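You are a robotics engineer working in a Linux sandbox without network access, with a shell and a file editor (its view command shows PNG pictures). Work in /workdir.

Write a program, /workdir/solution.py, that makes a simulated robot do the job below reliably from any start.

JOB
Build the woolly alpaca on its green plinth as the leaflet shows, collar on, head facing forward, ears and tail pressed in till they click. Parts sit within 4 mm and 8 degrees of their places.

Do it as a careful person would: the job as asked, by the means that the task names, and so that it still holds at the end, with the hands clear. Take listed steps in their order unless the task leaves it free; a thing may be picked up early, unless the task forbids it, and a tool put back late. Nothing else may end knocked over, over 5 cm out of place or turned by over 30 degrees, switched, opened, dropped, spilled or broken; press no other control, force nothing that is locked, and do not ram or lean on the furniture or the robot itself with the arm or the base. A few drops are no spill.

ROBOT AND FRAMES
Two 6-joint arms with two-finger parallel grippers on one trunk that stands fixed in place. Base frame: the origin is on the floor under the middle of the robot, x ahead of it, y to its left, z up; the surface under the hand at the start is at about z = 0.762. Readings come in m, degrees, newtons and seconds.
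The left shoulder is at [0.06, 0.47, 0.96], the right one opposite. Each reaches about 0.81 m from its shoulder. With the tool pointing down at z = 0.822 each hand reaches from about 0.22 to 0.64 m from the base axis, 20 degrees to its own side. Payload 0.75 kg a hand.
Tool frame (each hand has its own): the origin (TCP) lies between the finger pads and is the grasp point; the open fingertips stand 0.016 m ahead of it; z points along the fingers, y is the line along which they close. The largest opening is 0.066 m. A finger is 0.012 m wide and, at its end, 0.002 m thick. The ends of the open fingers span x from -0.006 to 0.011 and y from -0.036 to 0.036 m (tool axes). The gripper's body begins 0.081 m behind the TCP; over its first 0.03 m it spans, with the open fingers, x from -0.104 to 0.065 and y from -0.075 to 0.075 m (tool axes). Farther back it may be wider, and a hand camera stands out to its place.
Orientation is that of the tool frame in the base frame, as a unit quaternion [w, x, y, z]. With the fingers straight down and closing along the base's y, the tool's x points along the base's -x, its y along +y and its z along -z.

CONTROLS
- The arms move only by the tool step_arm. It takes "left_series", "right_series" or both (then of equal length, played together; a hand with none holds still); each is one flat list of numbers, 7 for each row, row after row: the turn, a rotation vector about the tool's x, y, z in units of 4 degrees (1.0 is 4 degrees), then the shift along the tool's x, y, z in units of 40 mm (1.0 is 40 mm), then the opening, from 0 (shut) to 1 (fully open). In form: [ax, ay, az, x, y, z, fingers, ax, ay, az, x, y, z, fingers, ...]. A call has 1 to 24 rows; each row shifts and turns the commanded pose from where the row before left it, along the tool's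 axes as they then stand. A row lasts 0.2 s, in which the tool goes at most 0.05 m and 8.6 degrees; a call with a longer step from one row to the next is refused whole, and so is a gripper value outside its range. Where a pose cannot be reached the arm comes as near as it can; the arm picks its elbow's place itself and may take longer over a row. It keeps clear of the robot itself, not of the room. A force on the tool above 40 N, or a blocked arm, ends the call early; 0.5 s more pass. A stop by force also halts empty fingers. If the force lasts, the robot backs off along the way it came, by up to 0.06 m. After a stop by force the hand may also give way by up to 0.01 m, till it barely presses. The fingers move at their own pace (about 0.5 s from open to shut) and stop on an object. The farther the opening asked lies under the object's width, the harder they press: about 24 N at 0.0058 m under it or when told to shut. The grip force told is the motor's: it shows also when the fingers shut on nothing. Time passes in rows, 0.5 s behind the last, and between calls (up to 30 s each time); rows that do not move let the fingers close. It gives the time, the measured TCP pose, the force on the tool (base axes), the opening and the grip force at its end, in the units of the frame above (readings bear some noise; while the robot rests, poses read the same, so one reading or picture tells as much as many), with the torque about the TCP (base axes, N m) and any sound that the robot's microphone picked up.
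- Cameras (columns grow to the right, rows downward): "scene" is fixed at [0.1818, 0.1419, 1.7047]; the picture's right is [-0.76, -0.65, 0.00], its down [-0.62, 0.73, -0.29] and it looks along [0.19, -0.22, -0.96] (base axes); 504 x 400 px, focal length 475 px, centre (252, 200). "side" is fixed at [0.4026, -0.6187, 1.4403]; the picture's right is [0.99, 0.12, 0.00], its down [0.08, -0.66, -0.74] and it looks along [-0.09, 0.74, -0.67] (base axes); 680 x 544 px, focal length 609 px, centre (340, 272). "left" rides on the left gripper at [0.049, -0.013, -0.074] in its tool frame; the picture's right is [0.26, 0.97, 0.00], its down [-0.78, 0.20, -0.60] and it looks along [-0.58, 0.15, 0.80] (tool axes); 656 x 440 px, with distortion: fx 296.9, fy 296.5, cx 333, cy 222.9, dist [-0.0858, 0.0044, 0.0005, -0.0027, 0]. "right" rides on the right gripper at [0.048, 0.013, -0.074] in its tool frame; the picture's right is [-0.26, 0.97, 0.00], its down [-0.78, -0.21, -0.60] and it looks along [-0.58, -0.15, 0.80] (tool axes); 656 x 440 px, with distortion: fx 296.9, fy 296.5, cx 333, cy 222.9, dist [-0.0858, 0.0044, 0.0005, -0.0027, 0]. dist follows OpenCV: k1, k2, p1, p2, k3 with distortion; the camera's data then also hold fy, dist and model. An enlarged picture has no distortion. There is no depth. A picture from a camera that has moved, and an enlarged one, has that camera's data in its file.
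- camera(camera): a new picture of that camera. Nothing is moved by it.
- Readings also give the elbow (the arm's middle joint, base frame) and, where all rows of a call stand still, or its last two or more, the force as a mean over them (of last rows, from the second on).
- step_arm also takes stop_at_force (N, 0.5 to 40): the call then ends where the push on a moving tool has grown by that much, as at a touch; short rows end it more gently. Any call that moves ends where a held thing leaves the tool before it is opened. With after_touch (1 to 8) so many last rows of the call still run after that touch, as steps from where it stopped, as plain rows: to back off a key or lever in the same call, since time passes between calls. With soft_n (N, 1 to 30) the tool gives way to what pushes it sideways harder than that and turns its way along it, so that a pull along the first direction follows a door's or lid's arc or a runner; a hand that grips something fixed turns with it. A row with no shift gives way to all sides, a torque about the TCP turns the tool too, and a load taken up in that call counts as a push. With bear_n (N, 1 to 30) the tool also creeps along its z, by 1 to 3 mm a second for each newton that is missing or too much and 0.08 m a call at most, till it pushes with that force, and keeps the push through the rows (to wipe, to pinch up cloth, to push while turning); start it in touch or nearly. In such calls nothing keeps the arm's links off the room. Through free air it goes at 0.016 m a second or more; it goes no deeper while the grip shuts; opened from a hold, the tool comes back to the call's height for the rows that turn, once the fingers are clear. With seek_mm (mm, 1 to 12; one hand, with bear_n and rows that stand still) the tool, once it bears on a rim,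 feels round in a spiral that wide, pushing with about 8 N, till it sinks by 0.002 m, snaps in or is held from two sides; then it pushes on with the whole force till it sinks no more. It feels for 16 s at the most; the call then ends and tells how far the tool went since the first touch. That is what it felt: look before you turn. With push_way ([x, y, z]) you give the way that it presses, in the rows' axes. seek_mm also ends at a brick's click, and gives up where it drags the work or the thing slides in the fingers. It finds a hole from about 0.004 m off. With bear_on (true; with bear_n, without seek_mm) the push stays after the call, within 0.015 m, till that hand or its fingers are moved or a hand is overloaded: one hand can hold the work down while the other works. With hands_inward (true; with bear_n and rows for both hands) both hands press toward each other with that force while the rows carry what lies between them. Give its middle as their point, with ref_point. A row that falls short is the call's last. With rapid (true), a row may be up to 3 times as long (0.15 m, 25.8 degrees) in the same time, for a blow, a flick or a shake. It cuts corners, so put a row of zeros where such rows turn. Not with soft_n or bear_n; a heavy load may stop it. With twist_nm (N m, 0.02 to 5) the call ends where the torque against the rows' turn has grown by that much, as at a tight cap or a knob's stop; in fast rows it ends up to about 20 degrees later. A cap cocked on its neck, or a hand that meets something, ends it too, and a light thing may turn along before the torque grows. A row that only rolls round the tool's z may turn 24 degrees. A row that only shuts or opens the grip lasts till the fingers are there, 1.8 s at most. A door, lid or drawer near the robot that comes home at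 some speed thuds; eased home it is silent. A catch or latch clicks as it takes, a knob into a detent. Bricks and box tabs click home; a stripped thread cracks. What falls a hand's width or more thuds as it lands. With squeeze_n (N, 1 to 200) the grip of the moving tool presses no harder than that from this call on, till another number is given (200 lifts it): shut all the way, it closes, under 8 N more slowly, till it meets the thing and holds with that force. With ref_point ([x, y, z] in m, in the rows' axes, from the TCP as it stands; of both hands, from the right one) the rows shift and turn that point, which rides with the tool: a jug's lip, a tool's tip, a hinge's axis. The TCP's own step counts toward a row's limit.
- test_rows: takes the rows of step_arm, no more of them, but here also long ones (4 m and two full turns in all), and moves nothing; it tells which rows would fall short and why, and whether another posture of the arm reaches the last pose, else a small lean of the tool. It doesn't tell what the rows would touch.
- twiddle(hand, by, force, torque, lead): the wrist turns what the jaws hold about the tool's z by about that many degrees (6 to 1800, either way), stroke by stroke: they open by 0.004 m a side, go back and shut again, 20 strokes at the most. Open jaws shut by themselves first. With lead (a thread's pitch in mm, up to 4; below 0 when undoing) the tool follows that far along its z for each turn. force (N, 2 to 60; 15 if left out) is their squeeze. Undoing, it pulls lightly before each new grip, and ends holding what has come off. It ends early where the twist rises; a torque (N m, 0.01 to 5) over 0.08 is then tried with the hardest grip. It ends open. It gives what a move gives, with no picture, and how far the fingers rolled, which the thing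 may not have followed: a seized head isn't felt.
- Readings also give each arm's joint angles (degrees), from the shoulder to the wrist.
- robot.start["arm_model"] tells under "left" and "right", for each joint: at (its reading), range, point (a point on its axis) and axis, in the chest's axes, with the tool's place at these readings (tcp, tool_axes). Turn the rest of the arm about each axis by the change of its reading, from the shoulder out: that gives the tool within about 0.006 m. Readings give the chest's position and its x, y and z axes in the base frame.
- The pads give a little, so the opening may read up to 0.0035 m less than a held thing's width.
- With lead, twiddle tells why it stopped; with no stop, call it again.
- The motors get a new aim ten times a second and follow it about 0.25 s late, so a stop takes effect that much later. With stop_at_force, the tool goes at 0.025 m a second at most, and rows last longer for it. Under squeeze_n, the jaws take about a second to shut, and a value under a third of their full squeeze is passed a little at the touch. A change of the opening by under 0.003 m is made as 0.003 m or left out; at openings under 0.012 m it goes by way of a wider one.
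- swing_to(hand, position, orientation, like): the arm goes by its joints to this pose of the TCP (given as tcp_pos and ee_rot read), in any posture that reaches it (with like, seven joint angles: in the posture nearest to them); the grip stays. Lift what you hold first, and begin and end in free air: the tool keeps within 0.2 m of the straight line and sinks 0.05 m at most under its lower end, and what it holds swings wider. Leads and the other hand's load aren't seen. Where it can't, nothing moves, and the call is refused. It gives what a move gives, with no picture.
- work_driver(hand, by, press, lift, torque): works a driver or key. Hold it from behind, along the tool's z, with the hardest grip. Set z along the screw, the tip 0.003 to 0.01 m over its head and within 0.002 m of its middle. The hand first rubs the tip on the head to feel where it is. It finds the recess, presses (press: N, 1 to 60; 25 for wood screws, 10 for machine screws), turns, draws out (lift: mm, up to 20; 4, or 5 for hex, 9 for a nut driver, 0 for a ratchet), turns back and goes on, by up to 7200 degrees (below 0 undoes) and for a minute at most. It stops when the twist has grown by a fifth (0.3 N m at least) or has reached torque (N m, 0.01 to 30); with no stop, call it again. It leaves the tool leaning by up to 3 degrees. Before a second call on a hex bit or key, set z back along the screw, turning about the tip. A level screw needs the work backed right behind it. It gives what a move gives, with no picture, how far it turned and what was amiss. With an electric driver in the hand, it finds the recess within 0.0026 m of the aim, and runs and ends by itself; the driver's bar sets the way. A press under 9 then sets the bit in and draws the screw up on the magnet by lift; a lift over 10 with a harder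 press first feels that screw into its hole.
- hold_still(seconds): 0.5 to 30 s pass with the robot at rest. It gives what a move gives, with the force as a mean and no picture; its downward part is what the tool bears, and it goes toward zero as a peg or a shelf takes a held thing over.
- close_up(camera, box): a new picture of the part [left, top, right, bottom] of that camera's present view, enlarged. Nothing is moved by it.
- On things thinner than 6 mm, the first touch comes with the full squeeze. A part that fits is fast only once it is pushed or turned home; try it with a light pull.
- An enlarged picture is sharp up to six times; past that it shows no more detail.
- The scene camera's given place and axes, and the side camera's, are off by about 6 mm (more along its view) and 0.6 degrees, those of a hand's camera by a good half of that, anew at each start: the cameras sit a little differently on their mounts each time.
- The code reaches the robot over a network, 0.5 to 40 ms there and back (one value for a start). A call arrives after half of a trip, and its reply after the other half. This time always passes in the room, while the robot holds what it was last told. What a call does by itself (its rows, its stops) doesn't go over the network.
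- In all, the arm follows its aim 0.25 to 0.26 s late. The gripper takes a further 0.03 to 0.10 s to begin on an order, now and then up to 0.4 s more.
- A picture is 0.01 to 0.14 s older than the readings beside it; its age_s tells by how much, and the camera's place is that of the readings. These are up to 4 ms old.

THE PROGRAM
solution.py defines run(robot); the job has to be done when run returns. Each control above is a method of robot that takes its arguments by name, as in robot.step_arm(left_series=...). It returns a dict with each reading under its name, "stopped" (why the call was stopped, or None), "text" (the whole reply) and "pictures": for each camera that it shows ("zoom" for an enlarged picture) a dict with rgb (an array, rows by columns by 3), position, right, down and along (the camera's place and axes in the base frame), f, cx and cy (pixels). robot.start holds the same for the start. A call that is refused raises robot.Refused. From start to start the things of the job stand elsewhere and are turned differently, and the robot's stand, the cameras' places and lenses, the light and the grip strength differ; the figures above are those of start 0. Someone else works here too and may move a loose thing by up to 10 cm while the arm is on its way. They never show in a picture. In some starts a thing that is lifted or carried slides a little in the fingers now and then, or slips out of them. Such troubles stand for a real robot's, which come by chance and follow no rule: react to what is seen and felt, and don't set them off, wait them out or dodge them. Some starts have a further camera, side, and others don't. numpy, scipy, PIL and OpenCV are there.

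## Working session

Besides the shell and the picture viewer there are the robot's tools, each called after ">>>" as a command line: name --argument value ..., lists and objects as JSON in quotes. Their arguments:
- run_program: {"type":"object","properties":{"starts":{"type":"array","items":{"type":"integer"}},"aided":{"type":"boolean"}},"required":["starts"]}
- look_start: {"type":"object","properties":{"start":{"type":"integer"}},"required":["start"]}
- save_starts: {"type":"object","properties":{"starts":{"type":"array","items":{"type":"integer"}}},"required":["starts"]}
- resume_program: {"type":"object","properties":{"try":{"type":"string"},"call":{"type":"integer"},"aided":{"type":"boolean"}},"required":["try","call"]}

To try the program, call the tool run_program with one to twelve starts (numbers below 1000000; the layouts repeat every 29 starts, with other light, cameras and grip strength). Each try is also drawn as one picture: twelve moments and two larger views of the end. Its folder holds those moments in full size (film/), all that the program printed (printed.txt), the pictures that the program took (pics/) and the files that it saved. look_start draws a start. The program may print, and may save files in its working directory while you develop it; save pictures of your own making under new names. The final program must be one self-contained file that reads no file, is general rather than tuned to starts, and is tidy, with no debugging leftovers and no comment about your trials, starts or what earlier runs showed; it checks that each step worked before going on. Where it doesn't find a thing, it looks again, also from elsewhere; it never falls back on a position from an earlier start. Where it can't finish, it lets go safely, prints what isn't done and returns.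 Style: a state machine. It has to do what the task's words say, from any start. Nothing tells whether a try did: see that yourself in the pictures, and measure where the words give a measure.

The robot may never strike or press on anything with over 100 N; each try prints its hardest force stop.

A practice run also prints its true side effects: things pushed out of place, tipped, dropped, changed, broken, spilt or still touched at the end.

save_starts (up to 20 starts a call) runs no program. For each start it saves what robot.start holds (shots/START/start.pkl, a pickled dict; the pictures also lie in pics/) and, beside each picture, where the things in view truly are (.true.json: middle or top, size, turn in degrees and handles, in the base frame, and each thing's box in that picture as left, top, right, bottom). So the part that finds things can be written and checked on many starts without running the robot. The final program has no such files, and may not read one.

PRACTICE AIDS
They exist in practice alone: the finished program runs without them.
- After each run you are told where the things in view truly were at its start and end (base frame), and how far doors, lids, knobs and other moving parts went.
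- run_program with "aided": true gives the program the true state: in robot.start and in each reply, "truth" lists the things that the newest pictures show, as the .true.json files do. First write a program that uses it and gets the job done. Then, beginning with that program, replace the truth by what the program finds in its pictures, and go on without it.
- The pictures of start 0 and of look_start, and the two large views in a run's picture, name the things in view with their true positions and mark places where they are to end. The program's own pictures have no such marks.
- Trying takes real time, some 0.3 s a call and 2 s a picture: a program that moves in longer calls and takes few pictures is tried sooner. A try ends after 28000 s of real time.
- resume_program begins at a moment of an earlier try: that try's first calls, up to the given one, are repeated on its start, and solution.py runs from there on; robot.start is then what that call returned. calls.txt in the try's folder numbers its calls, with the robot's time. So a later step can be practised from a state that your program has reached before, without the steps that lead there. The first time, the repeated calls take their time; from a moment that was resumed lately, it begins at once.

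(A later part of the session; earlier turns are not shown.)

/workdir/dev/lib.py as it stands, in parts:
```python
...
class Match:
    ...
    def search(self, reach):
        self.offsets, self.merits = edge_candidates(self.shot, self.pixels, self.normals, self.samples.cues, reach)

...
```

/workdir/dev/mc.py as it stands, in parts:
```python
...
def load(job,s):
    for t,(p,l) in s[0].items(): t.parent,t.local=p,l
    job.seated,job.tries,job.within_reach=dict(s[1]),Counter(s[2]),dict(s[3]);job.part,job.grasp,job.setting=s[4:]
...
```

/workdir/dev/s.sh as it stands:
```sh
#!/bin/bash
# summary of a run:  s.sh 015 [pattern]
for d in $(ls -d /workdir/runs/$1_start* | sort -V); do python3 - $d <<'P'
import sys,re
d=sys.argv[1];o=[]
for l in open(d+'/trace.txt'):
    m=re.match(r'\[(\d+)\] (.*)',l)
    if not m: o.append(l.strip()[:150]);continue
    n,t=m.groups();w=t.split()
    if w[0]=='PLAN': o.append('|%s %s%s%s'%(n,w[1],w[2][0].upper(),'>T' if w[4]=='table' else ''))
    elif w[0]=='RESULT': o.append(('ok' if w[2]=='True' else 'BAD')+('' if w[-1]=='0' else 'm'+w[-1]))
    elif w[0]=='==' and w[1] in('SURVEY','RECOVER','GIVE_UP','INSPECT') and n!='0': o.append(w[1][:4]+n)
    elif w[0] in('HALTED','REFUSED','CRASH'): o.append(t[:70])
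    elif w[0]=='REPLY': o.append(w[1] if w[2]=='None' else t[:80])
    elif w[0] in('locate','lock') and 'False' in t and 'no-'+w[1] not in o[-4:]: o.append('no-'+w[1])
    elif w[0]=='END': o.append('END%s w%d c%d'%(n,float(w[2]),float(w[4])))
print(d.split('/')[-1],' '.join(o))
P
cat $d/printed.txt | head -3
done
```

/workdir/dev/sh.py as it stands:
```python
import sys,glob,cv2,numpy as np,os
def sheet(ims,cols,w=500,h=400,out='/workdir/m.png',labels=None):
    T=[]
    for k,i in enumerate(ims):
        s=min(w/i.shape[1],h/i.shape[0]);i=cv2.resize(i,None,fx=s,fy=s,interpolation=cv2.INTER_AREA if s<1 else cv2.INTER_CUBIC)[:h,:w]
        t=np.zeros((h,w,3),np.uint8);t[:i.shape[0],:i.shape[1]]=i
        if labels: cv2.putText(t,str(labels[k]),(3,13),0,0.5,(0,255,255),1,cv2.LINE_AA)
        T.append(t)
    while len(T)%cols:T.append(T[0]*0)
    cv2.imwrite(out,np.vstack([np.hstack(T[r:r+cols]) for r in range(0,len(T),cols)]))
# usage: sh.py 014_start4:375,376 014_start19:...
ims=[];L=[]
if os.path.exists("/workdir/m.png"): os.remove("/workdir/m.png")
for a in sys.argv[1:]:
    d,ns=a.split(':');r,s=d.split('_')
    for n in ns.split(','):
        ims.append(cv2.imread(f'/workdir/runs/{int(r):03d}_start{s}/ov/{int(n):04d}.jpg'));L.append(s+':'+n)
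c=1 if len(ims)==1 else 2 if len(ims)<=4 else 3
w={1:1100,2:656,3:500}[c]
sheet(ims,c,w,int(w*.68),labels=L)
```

>>> run_program --starts '[108,112,113,114,115,116,117,118]'

```text
start 108: the program ran to its end; ended at 2072 s after 865 calls; force stops 0; side effects: alpaca body on the floor; picture: runs/027_start108/film.png
truly, at the start (base frame, m): alpaca plinth middle [0.485, 0.03, 0.773], turned -90.0 degrees; alpaca leg middle [0.449, 0.21, 0.811], turned -61.0 degrees; alpaca leg middle [0.497, 0.236, 0.811], turned -61.0 degrees; alpaca leg middle [0.473, 0.168, 0.811], turned -61.0 degrees; alpaca leg middle [0.52, 0.194, 0.811], turned -61.0 degrees; alpaca body middle [0.337, 0.146, 0.786], turned -93.0 degrees; alpaca neck middle [0.309, -0.138, 0.803], turned -154.0 degrees; beaded collar middle [0.387, 0.009, 0.767], turned 132.0 degrees; alpaca head middle [0.308, -0.029, 0.778], turned -116.0 degrees; alpaca ear middle [0.42, -0.142, 0.768], turned -96.0 degrees; alpaca ear middle [0.552, 0.004, 0.768], turned 154.0 degrees; pompom tail middle [0.373, -0.042, 0.771], turned -132.0 degrees; parts rack middle [0.48, -0.122, 0.774], turned -89.0 degrees; leg rack middle [0.485, 0.202, 0.774], turned -61.0 degrees
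truly, at the end (base frame, m): alpaca plinth middle [0.486, 0.029, 0.773], turned -90.0 degrees; alpaca leg middle [0.473, -0.011, 0.809], turned 165.0 degrees; alpaca leg middle [0.473, 0.069, 0.809], turned -89.0 degrees; alpaca leg middle [0.499, -0.011, 0.809], turned 170.0 degrees; alpaca leg middle [0.499, 0.069, 0.809], turned -59.0 degrees; alpaca body middle [0.256, 0.138, 0.026], turned -55.0 degrees; alpaca neck middle [0.309, -0.138, 0.803], turned -154.0 degrees; beaded collar middle [0.387, 0.009, 0.767], turned 132.0 degrees; alpaca head middle [0.308, -0.029, 0.778], turned -116.0 degrees; alpaca ear middle [0.42, -0.142, 0.768], turned -96.0 degrees; alpaca ear middle [0.369, -0.118, 0.768], turned -5.0 degrees; pompom tail middle [0.373, -0.042, 0.771], turned -132.0 degrees; folder middle [0.395, 0.529, 0.81], turned -88.0 degrees; folder middle [0.395, 0.533, 0.8], turned -93.0 degrees; folder middle [0.395, 0.551, 0.79], turned -85.0 degrees; folder middle [0.395, 0.541, 0.778], turned -92.0 degrees
Not done: body, tail, neck, collar, head, ear

start 112: the program ran to its end; ended at 691 s after 609 calls; force stops 0; side effects: none; picture: runs/027_start112/film.png
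truly, at the start (base frame, m): alpaca plinth middle [0.397, 0.009, 0.773], turned -84.0 degrees; alpaca leg middle [0.415, 0.206, 0.811], turned -98.0 degrees; alpaca leg middle [0.469, 0.199, 0.811], turned -98.0 degrees; alpaca leg middle [0.409, 0.159, 0.811], turned -98.0 degrees; alpaca leg middle [0.462, 0.151, 0.811], turned -98.0 degrees; alpaca body middle [0.271, 0.141, 0.786], turned -65.0 degrees; alpaca neck middle [0.305, -0.179, 0.803], turned -136.0 degrees; beaded collar middle [0.53, -0.132, 0.767], turned -67.0 degrees; alpaca head middle [0.335, -0.114, 0.778], turned 177.0 degrees; alpaca ear middle [0.257, -0.034, 0.768], turned 53.0 degrees; alpaca ear middle [0.459, -0.14, 0.768], turned -51.0 degrees; pompom tail middle [0.474, -0.208, 0.771], turned 64.0 degrees; parts rack middle [0.402, -0.205, 0.774], turned -84.0 degrees; leg rack middle [0.439, 0.179, 0.774], turned -98.0 degrees; woolly alpaca leaflet middle [0.673, 0.011, 0.895], turned -90.0 degrees; folder middle [0.345, 0.479, 0.81], turned -88.0 degrees
truly, at the end (base frame, m): alpaca plinth middle [0.398, 0.008, 0.773], turned -84.0 degrees; alpaca leg middle [0.407, 0.049, 0.809], turned -111.0 degrees; alpaca leg middle [0.415, -0.031, 0.809], turned 111.0 degrees; alpaca leg middle [0.389, -0.033, 0.809], turned 144.0 degrees; alpaca leg middle [0.381, 0.046, 0.809], turned 154.0 degrees; alpaca body middle [0.398, 0.008, 0.86], turned -84.0 degrees; alpaca neck middle [0.402, -0.032, 0.91], turned -84.0 degrees; beaded collar middle [0.402, -0.031, 0.887], turned -50.0 degrees; alpaca head middle [0.403, -0.044, 0.954], turned -83.0 degrees; alpaca ear middle [0.411, -0.028, 0.98], turned -111.0 degrees; alpaca ear middle [0.392, -0.03, 0.98], turned -126.0 degrees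; pompom tail middle [0.393, 0.053, 0.89], turned -101.0 degrees; folder middle [0.345, 0.479, 0.81], turned -88.0 degrees; folder middle [0.345, 0.483, 0.8], turned -93.0 degrees; folder middle [0.345, 0.501, 0.79], turned -85.0 degrees; folder middle [0.345, 0.491, 0.778], turned -92.0 degrees

start 113: the program ran to its end; ended at 780 s after 626 calls; force stops 0; side effects: none; picture: runs/027_start113/film.png
truly, at the start (base frame, m): alpaca plinth middle [0.487, 0.054, 0.773], turned 90.0 degrees; alpaca leg middle [0.473, 0.248, 0.811], turned -88.0 degrees; alpaca leg middle [0.527, 0.25, 0.811], turned -88.0 degrees; alpaca leg middle [0.474, 0.2, 0.811], turned -88.0 degrees; alpaca leg middle [0.528, 0.202, 0.811], turned -88.0 degrees; alpaca body middle [0.334, 0.04, 0.786], turned 172.0 degrees; alpaca neck middle [0.546, -0.153, 0.803], turned -108.0 degrees; beaded collar middle [0.592, 0.007, 0.767], turned -112.0 degrees; alpaca head middle [0.318, -0.163, 0.778], turned 113.0 degrees; alpaca ear middle [0.382, 0.143, 0.768], turned 54.0 degrees; alpaca ear middle [0.5, -0.109, 0.768], turned 107.0 degrees; pompom tail middle [0.403, -0.031, 0.771], turned -12.0 degrees; parts rack middle [0.484, -0.172, 0.774], turned -73.0 degrees; leg rack middle [0.5, 0.225, 0.774], turned -88.0 degrees
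truly, at the end (base frame, m): alpaca plinth middle [0.488, 0.053, 0.773], turned 90.0 degrees; alpaca leg middle [0.501, 0.093, 0.809], turned 44.0 degrees; alpaca leg middle [0.5, 0.013, 0.809], turned 13.0 degrees; alpaca leg middle [0.475, 0.094, 0.809], turned 44.0 degrees; alpaca leg middle [0.474, 0.013, 0.809], turned -108.0 degrees; alpaca body middle [0.488, 0.054, 0.86], turned 90.0 degrees; alpaca neck middle [0.488, 0.094, 0.91], turned 0.0 degrees; beaded collar middle [0.487, 0.094, 0.887], turned -51.0 degrees; alpaca head middle [0.488, 0.106, 0.954], turned 89.0 degrees; alpaca ear middle [0.497, 0.09, 0.98], turned 150.0 degrees; alpaca ear middle [0.478, 0.091, 0.98], turned -159.0 degrees; pompom tail middle [0.487, 0.008, 0.89], turned -123.0 degrees; folder middle [0.395, 0.529, 0.81], turned -88.0 degrees; folder middle [0.395, 0.533, 0.8], turned -93.0 degrees; folder middle [0.395, 0.551, 0.79], turned -85.0 degrees; folder middle [0.395, 0.541, 0.778], turned -92.0 degrees

start 114: the program ran to its end; ended at 675 s after 570 calls; force stops 0; side effects: none; picture: runs/027_start114/film.png
truly, at the start (base frame, m): alpaca plinth middle [0.476, -0.019, 0.773], turned -65.0 degrees; alpaca leg middle [0.427, 0.173, 0.811], turned -109.0 degrees; alpaca leg middle [0.478, 0.155, 0.811], turned -109.0 degrees; alpaca leg middle [0.411, 0.127, 0.811], turned -109.0 degrees; alpaca leg middle [0.462, 0.11, 0.811], turned -109.0 degrees; alpaca body middle [0.279, 0.116, 0.786], turned -80.0 degrees; alpaca neck middle [0.348, 0.074, 0.803], turned 68.0 degrees; beaded collar middle [0.342, -0.107, 0.767], turned -125.0 degrees; alpaca head middle [0.32, 0.233, 0.778], turned 29.0 degrees; alpaca ear middle [0.363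, -0.046, 0.768], turned 139.0 degrees; alpaca ear middle [0.495, -0.168, 0.768], turned 61.0 degrees; pompom tail middle [0.276, -0.123, 0.771], turned -30.0 degrees; parts rack middle [0.415, -0.2, 0.774], turned -90.0 degrees; leg rack middle [0.444, 0.141, 0.774], turned -109.0 degrees; woolly alpaca leaflet middle [0.686, 0.029, 0.895], turned -84.0 degrees; folder middle [0.345, 0.479, 0.81], turned -88.0 degrees
truly, at the end (base frame, m): alpaca plinth middle [0.477, -0.021, 0.773], turned -65.0 degrees; alpaca leg middle [0.449, 0.01, 0.809], turned 159.0 degrees; alpaca leg middle [0.472, 0.021, 0.809], turned 130.0 degrees; alpaca leg middle [0.506, -0.052, 0.809], turned 130.0 degrees; alpaca leg middle [0.482, -0.063, 0.809], turned -155.0 degrees; alpaca body middle [0.477, -0.021, 0.86], turned 115.0 degrees; alpaca neck middle [0.46, 0.015, 0.91], turned 24.0 degrees; beaded collar middle [0.46, 0.016, 0.887], turned -99.0 degrees; alpaca head middle [0.455, 0.026, 0.954], turned 114.0 degrees; alpaca ear middle [0.47, 0.016, 0.98], turned 133.0 degrees; alpaca ear middle [0.453, 0.009, 0.98], turned -152.0 degrees; pompom tail middle [0.496, -0.063, 0.89], turned -172.0 degrees; folder middle [0.345, 0.479, 0.81], turned -88.0 degrees; folder middle [0.345, 0.483, 0.8], turned -93.0 degrees; folder middle [0.345, 0.501, 0.79], turned -85.0 degrees; folder middle [0.345, 0.491, 0.778], turned -92.0 degrees

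start 115: the program ran to its end; ended at 750 s after 641 calls; force stops 0; side effects: none; picture: runs/027_start115/film.png
truly, at the start (base frame, m): alpaca plinth middle [0.368, 0.014, 0.773], turned -30.0 degrees; alpaca leg middle [0.398, 0.196, 0.811], turned -85.0 degrees; alpaca leg middle [0.452, 0.201, 0.811], turned -85.0 degrees; alpaca leg middle [0.403, 0.148, 0.811], turned -85.0 degrees; alpaca leg middle [0.457, 0.153, 0.811], turned -85.0 degrees; alpaca body middle [0.312, 0.202, 0.786], turned 101.0 degrees; alpaca neck middle [0.462, -0.19, 0.803], turned -42.0 degrees; beaded collar middle [0.283, -0.229, 0.767], turned -155.0 degrees; alpaca head middle [0.279, -0.104, 0.778], turned 161.0 degrees; alpaca ear middle [0.498, -0.029, 0.768], turned 96.0 degrees; alpaca ear middle [0.353, -0.085, 0.768], turned 2.0 degrees; pompom tail middle [0.521, -0.144, 0.771], turned -125.0 degrees; leg rack middle [0.428, 0.175, 0.774], turned -85.0 degrees; parts rack middle [0.398, -0.212, 0.774], turned -62.0 degrees; folder middle [0.345, 0.479, 0.81], turned -88.0 degrees; folder middle [0.345, 0.483, 0.8], turned -93.0 degrees
truly, at the end (base frame, m): alpaca plinth middle [0.368, 0.015, 0.773], turned -31.0 degrees; alpaca leg middle [0.327, 0.024, 0.809], turned -106.0 degrees; alpaca leg middle [0.409, 0.005, 0.809], turned -54.0 degrees; alpaca leg middle [0.396, -0.017, 0.809], turned 44.0 degrees; alpaca leg middle [0.341, 0.046, 0.809], turned 136.0 degrees; alpaca body middle [0.368, 0.015, 0.86], turned -31.0 degrees; alpaca neck middle [0.403, -0.006, 0.91], turned 59.0 degrees; beaded collar middle [0.403, -0.006, 0.887], turned -64.0 degrees; alpaca head middle [0.413, -0.012, 0.954], turned -31.0 degrees; alpaca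 ear middle [0.405, 0.004, 0.98], turned -79.0 degrees; alpaca ear middle [0.395, -0.013, 0.98], turned -145.0 degrees; pompom tail middle [0.329, 0.038, 0.89], turned 165.0 degrees; folder middle [0.345, 0.479, 0.81], turned -88.0 degrees; folder middle [0.345, 0.483, 0.8], turned -93.0 degrees; folder middle [0.345, 0.501, 0.79], turned -85.0 degrees; folder middle [0.345, 0.491, 0.778], turned -92.0 degrees

start 116: the program ran to its end; ended at 735 s after 630 calls; force stops 0; side effects: none; picture: runs/027_start116/film.png
truly, at the start (base frame, m): alpaca plinth middle [0.477, -0.003, 0.773], turned 60.0 degrees; alpaca leg middle [0.386, 0.215, 0.811], turned -77.0 degrees; alpaca leg middle [0.439, 0.226, 0.811], turned -77.0 degrees; alpaca leg middle [0.397, 0.168, 0.811], turned -77.0 degrees; alpaca leg middle [0.45, 0.179, 0.811], turned -77.0 degrees; alpaca body middle [0.285, 0.058, 0.786], turned -97.0 degrees; alpaca neck middle [0.358, -0.072, 0.803], turned -39.0 degrees; beaded collar middle [0.285, -0.128, 0.767], turned -108.0 degrees; alpaca head middle [0.358, 0.003, 0.778], turned -96.0 degrees; alpaca ear middle [0.296, -0.168, 0.768], turned 88.0 degrees; alpaca ear middle [0.249, -0.227, 0.768], turned -142.0 degrees; pompom tail middle [0.47, -0.128, 0.771], turned 178.0 degrees; leg rack middle [0.418, 0.197, 0.774], turned -77.0 degrees; parts rack middle [0.423, -0.18, 0.774], turned -97.0 degrees; folder middle [0.345, 0.479, 0.81], turned -88.0 degrees; woolly alpaca leaflet middle [0.713, 0.027, 0.895], turned -82.0 degrees
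truly, at the end (base frame, m): alpaca plinth middle [0.477, -0.003, 0.773], turned 60.0 degrees; alpaca leg middle [0.486, 0.038, 0.809], turned 136.0 degrees; alpaca leg middle [0.445, -0.031, 0.809], turned 149.0 degrees; alpaca leg middle [0.468, -0.044, 0.809], turned 135.0 degrees; alpaca leg middle [0.508, 0.025, 0.809], turned 164.0 degrees; alpaca body middle [0.477, -0.003, 0.86], turned -120.0 degrees; alpaca neck middle [0.457, -0.038, 0.91], turned -30.0 degrees; beaded collar middle [0.456, -0.037, 0.887], turned 31.0 degrees; alpaca head middle [0.451, -0.048, 0.954], turned -120.0 degrees; alpaca ear middle [0.466, -0.04, 0.98], turned 75.0 degrees; alpaca ear middle [0.45, -0.03, 0.98], turned 145.0 degrees; pompom tail middle [0.5, 0.036, 0.89], turned -156.0 degrees; folder middle [0.345, 0.479, 0.81], turned -88.0 degrees; folder middle [0.345, 0.483, 0.8], turned -93.0 degrees; folder middle [0.345, 0.501, 0.79], turned -85.0 degrees; folder middle [0.345, 0.491, 0.778], turned -92.0 degrees

start 117: the program ran to its end; ended at 708 s after 591 calls; force stops 0; side effects: none; picture: runs/027_start117/film.png
truly, at the start (base frame, m): alpaca plinth middle [0.435, 0.07, 0.773], turned 139.0 degrees; alpaca leg middle [0.415, 0.256, 0.811], turned -101.0 degrees; alpaca leg middle [0.468, 0.246, 0.811], turned -101.0 degrees; alpaca leg middle [0.406, 0.209, 0.811], turned -101.0 degrees; alpaca leg middle [0.459, 0.199, 0.811], turned -101.0 degrees; alpaca body middle [0.299, 0.234, 0.786], turned 58.0 degrees; alpaca neck middle [0.385, -0.084, 0.803], turned 153.0 degrees; beaded collar middle [0.264, 0.108, 0.767], turned 146.0 degrees; alpaca head middle [0.267, -0.013, 0.778], turned 31.0 degrees; alpaca ear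 middle [0.339, -0.086, 0.768], turned 11.0 degrees; alpaca ear middle [0.535, -0.154, 0.768], turned 81.0 degrees; pompom tail middle [0.377, -0.144, 0.771], turned -109.0 degrees; parts rack middle [0.446, -0.153, 0.774], turned -90.0 degrees; leg rack middle [0.437, 0.228, 0.774], turned -101.0 degrees; woolly alpaca leaflet middle [0.637, 0.098, 0.895], turned -89.0 degrees; folder middle [0.345, 0.529, 0.81], turned -88.0 degrees
truly, at the end (base frame, m): alpaca plinth middle [0.436, 0.07, 0.773], turned 139.0 degrees; alpaca leg middle [0.397, 0.086, 0.809], turned -136.0 degrees; alpaca leg middle [0.414, 0.105, 0.809], turned -86.0 degrees; alpaca leg middle [0.474, 0.053, 0.809], turned 33.0 degrees; alpaca leg middle [0.457, 0.033, 0.809], turned 93.0 degrees; alpaca body middle [0.436, 0.069, 0.86], turned -41.0 degrees; alpaca neck middle [0.466, 0.043, 0.91], turned 138.0 degrees; beaded collar middle [0.466, 0.043, 0.887], turned -61.0 degrees; alpaca head middle [0.475, 0.035, 0.954], turned -43.0 degrees; alpaca ear middle [0.47, 0.052, 0.98], turned -138.0 degrees; alpaca ear middle [0.457, 0.038, 0.98], turned -144.0 degrees; pompom tail middle [0.401, 0.099, 0.89], turned 54.0 degrees; folder middle [0.345, 0.529, 0.81], turned -88.0 degrees; folder middle [0.345, 0.533, 0.8], turned -93.0 degrees; folder middle [0.345, 0.551, 0.79], turned -85.0 degrees; folder middle [0.345, 0.541, 0.778], turned -92.0 degrees

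start 118: the program ran to its end; ended at 713 s after 629 calls; force stops 0; side effects: none; picture: runs/027_start118/film.png
truly, at the start (base frame, m): alpaca plinth middle [0.428, -0.023, 0.773], turned -94.0 degrees; alpaca leg middle [0.462, 0.182, 0.811], turned -94.0 degrees; alpaca leg middle [0.516, 0.178, 0.811], turned -94.0 degrees; alpaca leg middle [0.459, 0.134, 0.811], turned -94.0 degrees; alpaca leg middle [0.513, 0.13, 0.811], turned -94.0 degrees; alpaca body middle [0.286, 0.132, 0.786], turned 115.0 degrees; alpaca neck middle [0.272, -0.141, 0.803], turned 107.0 degrees; beaded collar middle [0.325, -0.087, 0.767], turned -176.0 degrees; alpaca head middle [0.536, -0.198, 0.778], turned -174.0 degrees; alpaca ear middle [0.479, -0.137, 0.768], turned -64.0 degrees; alpaca ear middle [0.54, 0.029, 0.768], turned -18.0 degrees; pompom tail middle [0.322, -0.192, 0.771], turned 132.0 degrees; leg rack middle [0.488, 0.156, 0.774], turned -94.0 degrees; parts rack middle [0.415, -0.2, 0.774], turned -90.0 degrees; woolly alpaca leaflet middle [0.683, -0.006, 0.895], turned -91.0 degrees; folder middle [0.345, 0.479, 0.81], turned -88.0 degrees
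truly, at the end (base frame, m): alpaca plinth middle [0.431, -0.023, 0.773], turned -92.0 degrees; alpaca leg middle [0.419, 0.018, 0.809], turned 135.0 degrees; alpaca leg middle [0.417, -0.063, 0.809], turned -103.0 degrees; alpaca leg middle [0.443, -0.063, 0.809], turned 145.0 degrees; alpaca leg middle [0.445, 0.017, 0.809], turned -105.0 degrees; alpaca body middle [0.431, -0.023, 0.86], turned 89.0 degrees; alpaca neck middle [0.432, 0.017, 0.91], turned -1.0 degrees; beaded collar middle [0.431, 0.018, 0.887], turned -164.0 degrees; alpaca head middle [0.432, 0.029, 0.954], turned 88.0 degrees; alpaca ear middle [0.441, 0.014, 0.98], turned -120.0 degrees; alpaca ear middle [0.422, 0.014, 0.98], turned -173.0 degrees; pompom tail middle [0.43, -0.069, 0.89], turned -133.0 degrees; folder middle [0.345, 0.479, 0.81], turned -88.0 degrees; folder middle [0.345, 0.483, 0.8], turned -93.0 degrees; folder middle [0.345, 0.501, 0.79], turned -85.0 degrees; folder middle [0.345, 0.491, 0.778], turned -92.0 degrees
```

```bash
cd /workdir; bash dev/s.sh 027 | cut -c1-1000; awk -F'[][]' '$2>=255 && $2<=330' runs/027_start108/trace.txt | grep -v "socket" | cut -c1-190 | head -60;  grep -v " ok [a-z]*:[lr][^ ]* [0-9]*s$" mc.txt | grep -v "INSPECT\|missing" | grep "X\|GIVE\|S " | cut -c1-150; tail -1 mc.txt
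```

```text
027_start108 |44 earL>T |71 legL ok |117 legL ok |167 legL ok |208 legL ok |256 bodyL REPLY None stopped in row 1 (left hand): the held thing left the tool; the comma HALTED stopped in row 1 (left hand): the held thing left the tool; the RECO272 SURV279 |293 bodyR REPLY thud, thud stopped in row 5 (right hand): the held thing left the tool; th HALTED stopped in row 5 (right hand): the held thing left the tool; th RECO312 SURV317 no-body SURV362 SURV405 SURV451 SURV499 no-body SURV528 |543 bodyL SURV545 |559 bodyL SURV561 |575 bodyR SURV577 |591 bodyR SURV593 no-body SURV643 SURV687 SURV730 SURV774 no-body SURV820 GIVE863 END865 w3422 c1113
Not done: body, tail, neck, collar, head, ear
027_start112 |41 legL ok |87 legL ok |134 legL ok |177 legL ok |228 bodyL ok |271 tailR>T |303 tailR snap ok |351 neckL okm1 |418 collarR ok |463 headR ok |498 earR snap ok |548 earR snap ok INSP603 END609 w1469 c216
027_start113 |43 collarL>T |72 legL ok |121 legL ok |167 legL ok |209 legL ok |260 bodyL ok |298 tailR snap ok |341 neckR ok |390 collarL ok |443 headL ok |487 earL snap ok |535 earR>T |569 earR snap ok INSP619 END626 w1535 c219
027_start114 |41 legL ok |87 legR ok |128 legL ok |168 legL ok |208 bodyL |238 bodyL ok |280 tailR snap ok |321 neckR ok |365 collarL ok |413 headL ok |455 earL snap ok |509 earR snap ok INSP562 END570 w1335 c166
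027_start115 |40 legL ok |87 legL ok |137 legL ok |177 legL ok |231 bodyL REPLY None stopped in row 6 (left hand): the held thing left the tool; the comma HALTED stopped in row 6 (left hand): the held thing left the tool; the RECO248 SURV253 |267 bodyL ok |307 tailR snap ok |354 neckR ok |399 collarR ok |451 headR ok |493 earR>T |538 earR snap ok |586 earR snap ok INSP635 END641 w1568 c225
027_start116 |40 legL ok |87 legL ok |140 legL ok |180 legL ok |224 bodyR ok |267 tailR>T |308 tailR snap ok |359 neckL ok |403 collarR ok |454 headL>T |478 headR ok |516 earR snap ok |569 earR snap ok INSP622 END630 w1437 c168
027_start117 |40 legL ok |90 legL ok |133 legL ok |172 legL ok |223 bodyL ok |261 tailR>T |297 tailL snap okm1 |353 neckL ok |391 collarL ok |441 headL ok |484 earR snap ok |537 earR snap ok INSP585 END591 w1520 c214
027_start118 |40 legL ok |88 legL ok |139 legL ok |179 legL ok |229 bodyL ok |265 tailR snap ok |307 neckR ok |361 collarL ok |417 headR>T |445 headR ok |485 earR snap ok |534 earL>T |570 earL snap ok INSP623 END629 w1389 c166
[256] study [255, 256] *plinth=0.96 *leg=0.83 [ 0.  -0.2  0.  -0.  -0.   0. ] [ 0.2 -0.2 -0.2  0.2 -0.1 -0.1] 0.1s
[256] RESULT leg True [ 0.1 -0.2 -0.2] 0.22 click False misses 0
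[256] == CHOOSE
[256] == FORESEE
[256] == CHOOSE
[256] PLAN body left to body [ 0.  0. 77.] tilt 23 open 66 w 50 14.9s
[256] == REACH
[258] travel left [ 53.  35.  83.  -9.  82. 144.] err [-0.  -0.  -0.  -0.2  0.   0. ] 0.0s
[259] study [259] *body=0.94 [ 0.1  0.   0.  -0.   0.  -0. ] 0.1s
[260]   n None [ -0.4   0.3 -12. ] -> [-0.7 -0.4 -0.5 -0.2  0.1  0.1] F [ 1. -1.  1.]
[261]   n None [ -0.7  -0.4 -12. ] -> [ 0.1 -0.  -0.1 -0.1  0.1 -0.2] F [ 0. -0.  1.]
[262]   n None [ 0.1 -0.  -8. ] -> [ 0.6 -0.2 -0.1 -0.1 -0.  -0.1] F [-0. -1.  1.]
[262] settle True 3 [ -0.4   0.3 -31.4] -> [ 0.6 -0.2 -0.1 -0.1 -0.  -0.1]
[263] study [263] *body=0.92 [ 0.  -0.1  0.  -0.  -0.   0. ] 0.0s
[264]   n None [ 0.9  0.3 -5.7] -> [-0.2 -0.8  0.1 -0.3  0.1 -0.1] F [1. 0. 1.]
[264] settle True 1 [ 0.9  0.3 -5.7] -> [-0.2 -0.8  0.1 -0.3  0.1 -0.1]
[265]   n 0 [-0.2 -0.8 -4. ] -> [-0.1 -0.5 -0.3 -0.3  0.1  0. ] F [ 0. -1.  2.]
[266]   n 0 [-0.1 -0.5 -2.2] -> [0.2 0.3 0.9 0.2 0.2 0.1] F [-1. -1.  0.]
[266] settle True 2 [-0.2 -0.8 -5.9] -> [0.2 0.3 0.9 0.2 0.2 0.1]
[266] == TAKE
[267] grip 0.00 51.20
[268]   n 0 [0. 0. 5.] -> [-0.1  0.   0.9  0.1  0.1 -0.1] F [ 4. -4. -4.] h -70.3
[269]   n 0 [-0.1  0.   1.9] -> [-0.3 -0.4 -0.2  0.1  0.1  0. ] F [ 2. -1. -4.] h -68.3
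[271] study [271] *body=0.40 [0.5 4.3 1.5 1.9 0.  4.9] 0.3s
[271] == CARRY
[272] REPLY None stopped in row 1 (left hand): the held thing left the tool; the commanded pose is now the measured one
[272] HALTED stopped in row 1 (left hand): the held thing left the tool; the commanded pose is now the measured one
[272] == RECOVER
[273] grip 0.00 0.00
[274]   n 0 [0. 0. 6.] -> [ 0.7 -1.4  5.1 -0.3 -0.2 -0.2] F [ 0. -1. -2.]
[275]   n 0 [ 0.7 -1.4  6. ] -> [ 0.6 -1.5  5.2 -0.4 -0.2  0. ] F [ 2. -3. -2.]
[276]   n 0 [ 0.6 -1.5  6. ] -> [ 0.7 -1.5  5.3 -0.3 -0.2  0. ] F [ 2. -2. -2.]
[277]   n 0 [ 0.7 -1.5  6. ] -> [ 0.7 -1.4  5.3 -0.3 -0.2  0. ] F [ 2. -2. -2.]
[278]   n 0 [ 0.7 -1.4  6. ] -> [-0.1 -1.   3.2  0.1  0.1  0.2] F [ 3. -5. -1.]
[279] == SURVEY
[293] study [293] *plinth=0.98 *leg rack=0.88 *parts rack=0.89 *head=0.95 *collar=0.84 *neck=0.91 *tail=0.66 *ear=0.82 *ear=0.81 [0.1 0.3 0.  0.  0.  0.1] [-0.  -0.6  0.   0.   0.   0. ] 0.6
[293] locate body 1 0.91 True [332. 132. 795.] tilt 0
[293] == CHOOSE
[293] PLAN body right to body [ 0.  0. 77.] tilt 30 open 66 w 50 15.7s
[293] == REACH
[294] travel right [ 63.  52.  54.  12.  45. -20.] err [ 0.2 -0.2  0.4  0.1 -0.3  0. ] 0.0s
[295] study [295] *body=0.95 [-0.3 -0.3  0.  -0.   0.  -0. ] 0.0s
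[296]   n None [  2.2  -1.2 -12. ] -> [-1.5  0.8  0.5  0.2  0.2 -0.2] F [0. 0. 0.]
[297]   n None [ -1.5   0.8 -12. ] -> [-0.4  0.1  1.4 -0.1 -0.2 -0.1] F [-0.  1.  1.]
[298]   n None [-0.4  0.1 -5.4] -> [-0.5 -0.3 -0.   0.1 -0.4 -0.1] F [-4. -6.  1.]
[298] settle True 3 [  2.2  -1.2 -31.3] -> [-0.5 -0.3 -0.   0.1 -0.4 -0.1]
[299] study [299] *body=0.91 [ 0.  -0.1  0.  -0.  -0.  -0. ] 0.0s
[300]   n None [-0.4 -0.3 -5.6] -> [-0.1 -0.1  0.2 -0.3 -0.3 -0.1] F [0. 1. 2.]
[300] settle True 1 [-0.4 -0.3 -5.6] -> [-0.1 -0.1  0.2 -0.3 -0.3 -0.1]
[301]   n 0 [-0.1 -0.1 -4. ] -> [-1.  -0.6  0.2 -0.  -0.3  0.2] F [-3. -6.  2.]
[302]   n 0 [-1.  -0.6 -1.6] -> [-0.6 -1.4 -1.5 -0.3 -0.  -0.4] F [ 3.  6. -3.]
[303]   n 0 [-0.6 -1.4 -1.5] -> [ 0.5  0.8  2.2  0.  -0.3 -0.5] F [ 4.  7. -2.]
[304]   n 0 [0.5 0.8 2.2] -> [ 0.5  0.8  2.1  0.  -0.3 -0.5] F [ 4.  6. -2.]
[304] settle True 4 [-0.1 -0.1 -5.8] -> [ 0.5  0.8  2.1  0.  -0.3 -0.5]
[304] == TAKE
[305] grip 0.00 51.20
[306]   n 0 [0. 0. 5.] -> [ 1.2  1.4  4.7  0.4 -0.2 -0.1] F [ 3.  7. -0.] h -74.2
[307]   n 0 [1.2 1.4 5. ] -> [ 1.4  1.9  4.3  0.4 -0.4  0.1] F [ 3.  6. -0.] h -73.5
[308]   n 0 [1.4 1.9 5. ] -> [-0.1  0.4  0.9 -0.1  0.   0.2] F [ 3.  7. -3.] h -69.4
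[310] study [310] *body=0.88 [ 0.  -0.6  1.   0.1  0.3 -0.3] 0.1s
    2 ear [517. -23. 768.] ok X SHOVE(ear 30mm) ear:l>T(end) ear:r 38s
    4 ear [508.  55. 768.] ok ear:r X SHOVE(ear 105mm) ear:l 57s
    5 body [219. -58. 786.] ok X SHOVE(body 60mm) body:l>T body:r 185s
    23 body [330. 115. 786.] ok X F ear:l>T body:l 53s
    24 ear [605.  64. 768.] ok X SHOVE(ear 30mm) ear:l 16s
    28 ear [521.  38. 768.] ok ear:l 0s
```

```bash
cd /workdir && awk -F'[][]' '$2>=310 && $2<=332' runs/027_start108/trace.txt | grep -v "socket" | cut -c1-190 | head -20; python3 - <<'E'
import pickle,numpy as np
L=pickle.load(open('/workdir/runs/027_start108/log.pkl','rb'))
for i in list(range(266,274))+list(range(304,314)):
    n,k,r=L[i]
    h='left' if i<290 else 'right'
    print(i+1,n,[(a,len(b)//7) for a,b in k.items() if 'series' in a],r.get(h+'_tcp_pos'),r.get(h+'_gripper_width'),r.get(h+'_grip_force'),r.get('clock'),r.get('heard'))
E
python3 dev/sh.py 27_108:271,299,310,330; ls runs/027_start108/ov | sed -n 120,150p | tr '\n' ' '
```

```text
[310] study [310] *body=0.88 [ 0.  -0.6  1.   0.1  0.3 -0.3] 0.1s
[310] == CARRY
[311] travel left [ 22.  28.  84.  56.  61. -91.] err [ 0.1  0.5  0.7 -0.5 -0.8 -0.1] 0.0s
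[312] REPLY thud, thud stopped in row 5 (right hand): the held thing left the tool; the commanded pose is now the measured one
[312] HALTED stopped in row 5 (right hand): the held thing left the tool; the commanded pose is now the measured one
[312] == RECOVER
[313] grip 0.00 0.00
[314]   n 0 [0. 0. 6.] -> [ 0.6  0.5  4.2  0.2 -0.2 -0.1] F [ 0.  1. -2.]
[315]   n 0 [0.6 0.5 6. ] -> [ 0.9 -0.5  1.2 -0.2 -0.1 -0.2] F [ 1.  0. -2.]
[316]   n 0 [ 0.9 -0.5  5.4] -> [-0.3  0.6 -1.3  0.   0.1  0.2] F [ 1.  1. -2.]
[317] == SURVEY
[332] study [332] *plinth=0.99 *leg rack=0.86 *parts rack=0.89 *head=0.95 *collar=0.85 *neck=0.93 *tail=0.68 *ear=0.84 *ear=0.84 [0.  0.1 0.  0.  0.  0. ] [-0.  -0.1  0.   0.   0.   0. ] 0.6
[332] locate body 1 0.00 False [347.  77. 936.] tilt 1
[332] locate body 4 0.00 False [347.  77. 936.] tilt 1
267 step_arm [('left_series', 1)] [0.336, 0.1531, 0.803] 0.0512 33.5 379.8 None
268 step_arm [('left_series', 1)] [0.336, 0.1531, 0.8071] 0.0512 33.2 380.6 None
269 step_arm [('left_series', 1)] [0.3362, 0.1535, 0.8091] 0.0512 32.8 381.4 None
270 step_arm [('left_series', 4)] [0.3357, 0.1526, 0.8481] 0.0419 0.1 382.7 None
271 close_up [] None None None None None
272 step_arm [('right_series', 17)] [0.336, 0.1523, 0.8486] 0.0 17.9 383.6 None
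273 step_arm [('left_series', 1)] [0.336, 0.1522, 0.8488] 0.0 18.1 384.3 None
274 step_arm [('left_series', 1)] [0.3353, 0.1534, 0.8497] 0.0659 0.0 385.6 None
305 step_arm [('right_series', 1)] [0.3297, 0.1296, 0.7971] 0.0512 33.3 426.7 None
306 step_arm [('right_series', 1)] [0.3286, 0.1284, 0.7974] 0.0512 33.1 427.5 None
307 step_arm [('right_series', 1)] [0.3284, 0.1279, 0.7981] 0.0512 33.0 428.2 None
308 step_arm [('right_series', 1)] [0.3297, 0.1292, 0.8022] 0.0512 32.7 429.0 None
309 step_arm [('right_series', 4)] [0.3285, 0.128, 0.8358] 0.0512 32.8 430.3 None
310 close_up [] None None None None None
311 step_arm [('left_series', 17)] [0.3293, 0.1289, 0.839] 0.0512 33.1 434.7 None
312 step_arm [('right_series', 12)] [0.3438, 0.0764, 0.9376] 0.0 17.4 437.5 thud, thud
313 step_arm [('right_series', 1)] [0.3438, 0.0764, 0.9376] 0.0 17.0 438.3 None
314 step_arm [('right_series', 1)] [0.3432, 0.076, 0.9394] 0.0657 0.1 439.0 None
0351.pkl 0353.jpg 0353.pkl 0356.jpg 0356.pkl 0358.jpg 0358.pkl 0360.jpg 0360.pkl 0362.jpg 0362.pkl 0377.jpg 0377.pkl 0379.jpg 0379.pkl 0381.jpg 0381.pkl 0383.jpg 0383.pkl 0385.jpg 0385.pkl 0387.jpg 0387.pkl 0389.jpg 0389.pkl 0391.jpg 0391.pkl 0393.jpg 0393.pkl 0395.jpg 0395.pkl [ WARN:0@0.018] global loadsave.cpp:275 findDecoder imread_('/workdir/runs/027_start108/ov/0330.jpg'): can't open/read file: check file path/integrity
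Traceback (most recent call last):
  File "/workdir/dev/sh.py", line 20, in <module>
    sheet(ims,c,w,int(w*.68),labels=L)
    ~~~~~^^^^^^^^^^^^^^^^^^^^^^^^^^^^^
  File "/workdir/dev/sh.py", line 5, in sheet
    s=min(w/i.shape[1],h/i.shape[0]);i=cv2.resize(i,None,fx=s,fy=s,interpolation=cv2.INTER_AREA if s<1 else cv2.INTER_CUBIC)[:h,:w]
            ^^^^^^^
AttributeError: 'NoneType' object has no attribute 'shape'
```

```bash
cd /workdir && cat > dev/slips.py <<'E'
import glob,re,pickle,os,numpy as np
from collections import Counter
C=Counter();runs=0
for d in sorted(glob.glob('/workdir/runs/0[1-9][0-9]_start*')):
    r,s=map(int,re.findall(r'(\d+)_start(\d+)',d)[0])
    if r<15 or not os.path.exists(d+'/log.pkl'): continue
    runs+=1;L=None;st=part=None
    for l in open(d+'/trace.txt'):
        m=re.match(r'\[(\d+)\] == (\w+)',l)
        if m: st=m[2];C[part]+=st=='CARRY'
        m=re.match(r'\[(\d+)\] PLAN (\w+) (\w+)',l)
        if m: part,hand=m[2],m[3]
        m=re.match(r'\[(\d+)\] REPLY.*left the tool',l)
        if m:
            L=L or pickle.load(open(d+'/log.pkl','rb'));n,k,x=L[int(m[1])-1]
            print(r,s,m[1],part,hand,st,[(a[0],len(b)//7) for a,b in k.items()],re.search(r'row \d+',l)[0],x[hand+'_tcp_pos'],x.get('heard'))
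print(runs,C)
E
python3 dev/slips.py
```

```text
17 14 218 body left TAKE [('l', 4)] row 4 [0.277, 0.1548, 0.8491] None
19 16 58 head left CARRY [('l', 6)] row 1 [0.2888, 0.1313, 0.8351] None
19 17 238 body right CARRY [('r', 12)] row 5 [0.3808, 0.0233, 0.9017] None
19 18 590 ear right PRESS [('r', 1)] row 1 [0.4116, 0.025, 0.9667] None
20 25 220 body left CARRY [('l', 10)] row 5 [0.3272, 0.0763, 0.9007] None
22 107 557 ear right PRESS [('r', 2)] row 2 [0.4781, 0.0789, 1.0138] None
26 101 147 leg left CARRY [('l', 23)] row 15 [0.4752, 0.1519, 0.8679] None
27 108 272 body left CARRY [('r', 17)] row 1 [0.336, 0.1523, 0.8486] None
27 108 312 body right CARRY [('r', 12)] row 5 [0.3438, 0.0764, 0.9376] thud, thud
27 115 248 body left CARRY [('l', 22)] row 6 [0.3229, 0.1681, 0.8766] None
79 Counter({'leg': 300, 'ear': 163, 'head': 104, 'tail': 95, 'body': 79, 'collar': 78, 'neck': 73, None: 0})
```

```bash
cd /workdir && awk -F'[][]' '$2>=208 && $2<=240' runs/027_start114/trace.txt | grep -v "socket" | cut -c1-170 | head -60; awk -F'[][]' '$2>=351 && $2<=418' runs/027_start112/trace.txt | grep -A45 "== ALIGN" | cut -c1-150 | head -60
```

```text
[208] study [207, 208] *plinth=0.96 *leg=0.89 [-0.3 -0.7  0.  -0.  -0.   0.1] [ 0.1 -0.7 -0.3  0.3 -0.3 -0. ] 0.1s
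[208] RESULT leg True [-0.1 -0.5 -0.2] 0.41 click False misses 0
[208] == CHOOSE
[208] == FORESEE
[208] == CHOOSE
[208] PLAN body left to body [ 0.  0. 77.] tilt 15 open 66 w 50 17.2s
[208] == REACH
[209] travel left [ 60.  29.  91.  -1.  73. 164.] err [ 0.1 -0.2  0.5  0.1 -0.5  0.1] 0.1s
[210] study [210] *body=0.91 [ 0.4 -0.   0.  -0.   0.   0.2] 0.0s
[211]   n None [  2.2  -1.4 -12. ] -> [-0.4  1.8 -1.5  0.2  0.3  0.3] F [-1.  3.  1.]
[212]   n None [ -0.4   1.8 -12. ] -> [ 0.8 -0.9 -0.1  0.   0.4 -0.1] F [-1. -0.  1.]
[213]   n None [ 0.8 -0.9 -8.6] -> [ 0.7 -0.7  1.2 -0.5  0.1 -0.1] F [-2.  3.  0.]
[213] settle True 3 [  2.2  -1.4 -31. ] -> [ 0.7 -0.7  1.2 -0.5  0.1 -0.1]
[214] study [214] *body=0.84 [-0. -0.  0. -0. -0. -0.] 0.0s
[215]   n None [ 0.9 -1.  -4.8] -> [ 0.7 -0.1  0.4  0.1  0.4 -0.1] F [-0. -1.  1.]
[215] settle True 1 [ 0.9 -1.  -4.8] -> [ 0.7 -0.1  0.4  0.1  0.4 -0.1]
[216]   n 0 [ 0.7 -0.1 -4. ] -> [ 0.6 -0.7  0.9 -0.3  0.3 -0.1] F [-1.  2.  2.]
[216] settle True 1 [ 0.7 -0.1 -5.6] -> [ 0.6 -0.7 -0.8 -0.3  0.3 -0.1]
[216] == TAKE
[217] grip 0.00 51.50
[218]   n 0 [0. 0. 5.] -> [-0.4 -0.2  1.7 -0.   0.1 -0.2] F [-0.  0. -4.] h -71.1
[219]   n 0 [-0.4 -0.2  2.7] -> [ 0.1  0.7  0.7  0.2 -0.2  0.3] F [ 0. -0. -4.] h -69.1
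[221] study [221] *body=0.90 [ 0.2 -1.7  0.8 -0.5  0.3  0.2] 0.0s
[221] == CARRY
[224] travel left [65. 30. 94.  3. 39.  8.] err [-0.1  0.2  0.  -0.2 -0.1  0.3] 0.5s
[224] == ALIGN
[225] study [225] *body=0.89 [-0.1  0.5 -0.1 -0.   0.2 -0. ] 0.1s
[226]   n None [ -0.7  -0.4 -12. ] -> [-0.5 -0.8  0.5  0.1 -0.1  0.1] F [-0.  0. -0.] h 13.7
[227]   n None [-0.5 -0.8 -9.7] -> [ 0.8 -1.  -0.2 -0.2 -0.5  0.4] F [-0.  1. -0.] h 4.2
[228]   n None [ 0.8 -1.  -0.2] -> [-0.   0.5 -0.5  0.2 -0.3  0.4] F [-1.  1. -2.] h 4.5
[228] settle True 3 [ -0.7  -0.4 -22.3] -> [-0.   0.5 -0.5  0.2 -0.3  0.4]
[228] == INSERT
[229]   n 0.01 [-0.   0.5 -2.2] -> [-0.4 -0.2 -0.4  0.  -0.2  0.3] F [-1.  2. -1.] h 2.7
[230]   n 0.01 [-0.4 -0.2 -2.2] -> [-0.5  0.5 -0.6  0.1 -0.1  0.3] F [-0. -0.  1.] h 1.1
[231]   n 0.01 [-0.5  0.5 -2.1] -> [-0.5  0.5 -2.1  0.1 -0.1  0.4] F [-2.  4.  4.] h 1.1
[232]   n 0.81 [-0.5  0.5 -2.1] -> [-0.6  0.7 -2.   0.   0.1  0.1] F [-2.  3.  6.] h 1.0
[233]   n 1.61 [-0.6  0.7 -2. ] -> [-0.7  0.8 -1.9  0.   0.1  0. ] F [-2.  3.  7.] h 0.9
[233] == RELEASE
[234] grip 60.50 60.40
[235]   n 0 [0. 0. 7.] -> [-1.3  1.9 -2.3  0.2  0.2  0. ] F [ 0. -1. -3.]
[236]   n 0 [-1.3  1.9  4.7] -> [-0.8  0.2 -0.7 -0.2  0.1 -0.1] F [ 0. -4. -2.]
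[237] == CHECK
[238] study [238] *body=0.89 [ 0.5 -0.8  0.  -0.  -0.  -0.3] 0.1s
[238] == CHOOSE
[238] PLAN body left to body [ 0.  0. 77.] tilt 23 open 66 w 50 16.5s
[238] == REACH
[239] travel left [ 65.  25. 100.   0.  31.  11.] err [ 0.1  0.  -0.4 -0.4  0.3  0.5] 0.0s
[240] study [240] *body=0.91 [-0.1 -0.1  0.   0.   0.   0.1] 0.0s
[372] == ALIGN
[374] study [373, 374] *neck=0.78 [ 0.  -0.1  0.   0.  -0.   0.1] [-0.8 -0.  -0.3  0.2  0.8 -0.1] 0.3s
[375]   n None [  0.9   0.1 -12. ] -> [-0.8 -0.3  0.5 -0.1 -0.1 -0.1] F [ 0. -1.  3.] h 22.2
[375] settle True 1 [  0.9   0.1 -13.7] -> [-0.8 -0.3 -1.2 -0.1 -0.1 -0.1]
[377] study [376, 377] *neck=0.74 tail=0.54 [ 0.1 -0.   0.   0.  -0.  -0.1] [-0.   0.   0.   0.1  0.1 -0.2] 1.0s
[378]   n None [-1.2 -0.6 -5.3] -> [ 0.1 -0.4 -1.  -0.2 -0.3  0.1] F [ 1. -1.  2.] h 18.0
[379]   n None [ 0.1 -0.4 -1. ] -> [ 0.1 -0.3 -2.  -0.2 -0.4 -0.2] F [-2.  4. -1.] h 19.0
[380]   n None [ 0.1 -0.3 -2. ] -> [-0.8  1.5 -2.1  0.2 -0.   0.2] F [ 3. -6.  0.] h 19.1
[381]   n None [-0.8  1.5 -2.1] -> [-0.2  0.8  1.2  0.2 -0.1  0.2] F [ 4. -6. -1.] h 15.8
[382]   n None [-0.2  0.8  1.2] -> [ 0.2  0.   1.8  0.1 -0.1  0.2] F [ 4. -7.  0.] h 15.2
[383]   n None [0.2 0.  1.8] -> [ 0.1 -0.3  1.6 -0.1 -0.1  0.5] F [ 1. -3. -1.] h 15.4
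[384]   n None [ 0.1 -0.3  1.6] -> [ 0.1 -0.2  1.2 -0.1 -0.   0.6] F [ 1. -2. -2.] h 15.8
[385]   n None [ 0.1 -0.2  1.2] -> [ 0.3 -0.3  1.2  0.  -0.1  0.2] F [ 1. -2. -2.] h 15.8
[385] settle True 8 [-1.2 -0.6 -5.3] -> [ 0.3 -0.3  1.2  0.  -0.1  0.2]
[385] == INSERT
[386]   n 0.01 [ 0.3 -0.3 -2.2] -> [ 0.3 -0.3 -1.7  0.1 -0.2  0.2] F [-3.  5.  1.] h 15.2
[387]   n 0.81 [ 0.3 -0.3 -2.2] -> [ 0.2  0.5 -1.7  0.2 -0.1  0.3] F [-2.  3.  2.] h 14.8
[388]   n 1.61 [ 0.2  0.5 -2.2] -> [-0.1  1.1 -2.1  0.1 -0.1  0.3] F [-2.  4.  3.] h 14.7
[389]   n 0 [-0.1  1.1  4. ] -> [ 0.5 -0.1  2.7  0.1 -0.2 -0.1] F [ 4. -7. -1.] h 16.0
[390]   n 0 [ 0.5 -0.1  2.7] -> [-0.  -1.5  0.5 -0.3  0.1 -0.1] F [ 2. -2. -1.] h 18.2
[390] settle True 2 [-0.1  1.1  4. ] -> [-0.  -1.5  0.5 -0.3  0.1 -0.1]
[390] == ALIGN
[392] study [391, 392] *neck=0.77 [ 0. -0.  0.  0. -0.  0.] [ 0.7  0.  -3.4  0.4 -0.6 -1.1] 1.1s
[393]   n None [-1.6 -1.8  6.6] -> [-0.   0.2  1.2  0.   0.2  0.1] F [ 1. -0. -3.] h 19.8
[393] settle True 1 [-1.6 -1.8  6.6] -> [-0.   0.2  1.2  0.   0.2  0.1]
[395] study [394, 395] *neck=0.80 [ 0. -0.  0.  0. -0. -0.] [ 0.  -0.1 -0.2  0.   0.1  0.6] 0.1s
[396]   n None [-0.4 -0.1 -2.4] -> [ 0.8  0.2  0.1 -0.  -0.1 -0.2] F [ 1. -0.  2.] h 16.9
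[397]   n None [0.8 0.2 0.1] -> [ 0.3 -1.   0.6 -0.3  0.1 -0.2] F [-0. -1.  0.] h 16.4
[398]   n None [ 0.3 -1.   0.6] -> [ 0.  -0.8  0.3 -0.2  0.2 -0.3] F [-1.  2. -0.] h 16.7
[399]   n None [ 0.  -0.8  0.3] -> [ 1.  -0.1  0.5  0.1 -0.1 -0.8] F [-1.  2. -1.] h 16.5
[400]   n None [ 1.  -0.1  0.5] -> [ 0.4 -0.1  0.1  0.2  0.  -0.9] F [-0.  0. -0.] h 16.9
[400] settle True 5 [-0.4 -0.1 -2.4] -> [ 0.4 -0.1  0.1  0.2  0.  -0.9]
[400] == INSERT
[401]   n 0.01 [ 0.4 -0.1 -2.2] -> [-0.2  0.4 -0.4 -0.4  0.2 -0. ] F [-3.  4. -0.] h 15.1
[402]   n 0.01 [-0.2  0.4 -2.2] -> [-1.1  0.2 -0.6 -0.3  0.4 -0.2] F [ 4. -7.  0.] h 13.5
[403]   n 0.01 [-1.1  0.2 -2.2] -> [ 0.2 -0.2 -0.7 -0.1 -0.4 -0.1] F [-1.  2. -2.] h 12.0
[404]   n 0.01 [ 0.2 -0.2 -2.2] -> [-0.3  0.7 -1.3  0.1 -0.1  0.3] F [ 3. -8.  1.] h 11.1
[405]   n 0.01 [-0.3  0.7 -2.2] -> [-0.1  0.  -2.1 -0.1 -0.   0.2] F [-4.  4.  4.] h 11.0
[406]   n 0.81 [-0.1  0.  -2.2] -> [-0.3  0.9 -2.1 -0.  -0.   0.2] F [-2.  3.  5.] h 10.9
[407]   n 1.61 [-0.3  0.9 -2.2] -> [-0.8  1.3 -2.4  0.3  0.2  0.5] F [-2.  5.  3.] h 11.1
[408]   n 2.41 [-0.8  1.3 -2.2] -> [ 0.5 -0.3  5.  -0.6 -0.1 -0.1] F [ 4. -8. -2.] h 3.9
[409]   n 0.01 [ 0.5 -0.3 -4. ] -> [-1.   0.3 -1.4 -0.   0.4 -0.3] F [ 3. -6.  0.] h 1.3
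[410]   n 0.01 [-1.   0.3 -2.3] -> [-0.9  0.4 -2.4  0.1  0.4 -0.4] F [ 2. -5. -1.] h 1.4
[411]   n 0.81 [-0.9  0.4 -2.4] -> [-0.5  0.4 -1.3  0.1  0.5 -0.3] F [ 4. -6. -0.] h 0.3
[411] == RELEASE
[412] grip 34.10 33.80
[413]   n 0 [0. 0. 7.] -> [-0.1  0.1  2.3 -0.1 -0.2 -0.1] F [-0. -0. -2.]
[414]   n 0 [-0.1  0.1  7. ] -> [ 0.2  1.  -0.7  0.2  0.1  0.4] F [ 0. -0. -3.]
[415]   n 0 [0.2 1.  1.6] -> [-0.7  0.  -1.2 -0.1  0.2  0.1] F [ 0.  1. -2.]
[416] == CHECK
[418] study [417, 418] *plinth=0.57 *neck=0.83 [0.3 0.1 0.  0.  0.  0.2] [0.5 0.  0.3 0.1 0.3 0.5] 0.4s
[418] RESULT neck True [0.  0.  0.3] 0.33 click False misses 1
[418] == CHOOSE
[418] == FORESEE
[418] == CHOOSE
[418] PLAN collar right to collar [40.  0. 44.] tilt 23 open 60 w 38 4.6s
[418] == REACH
```

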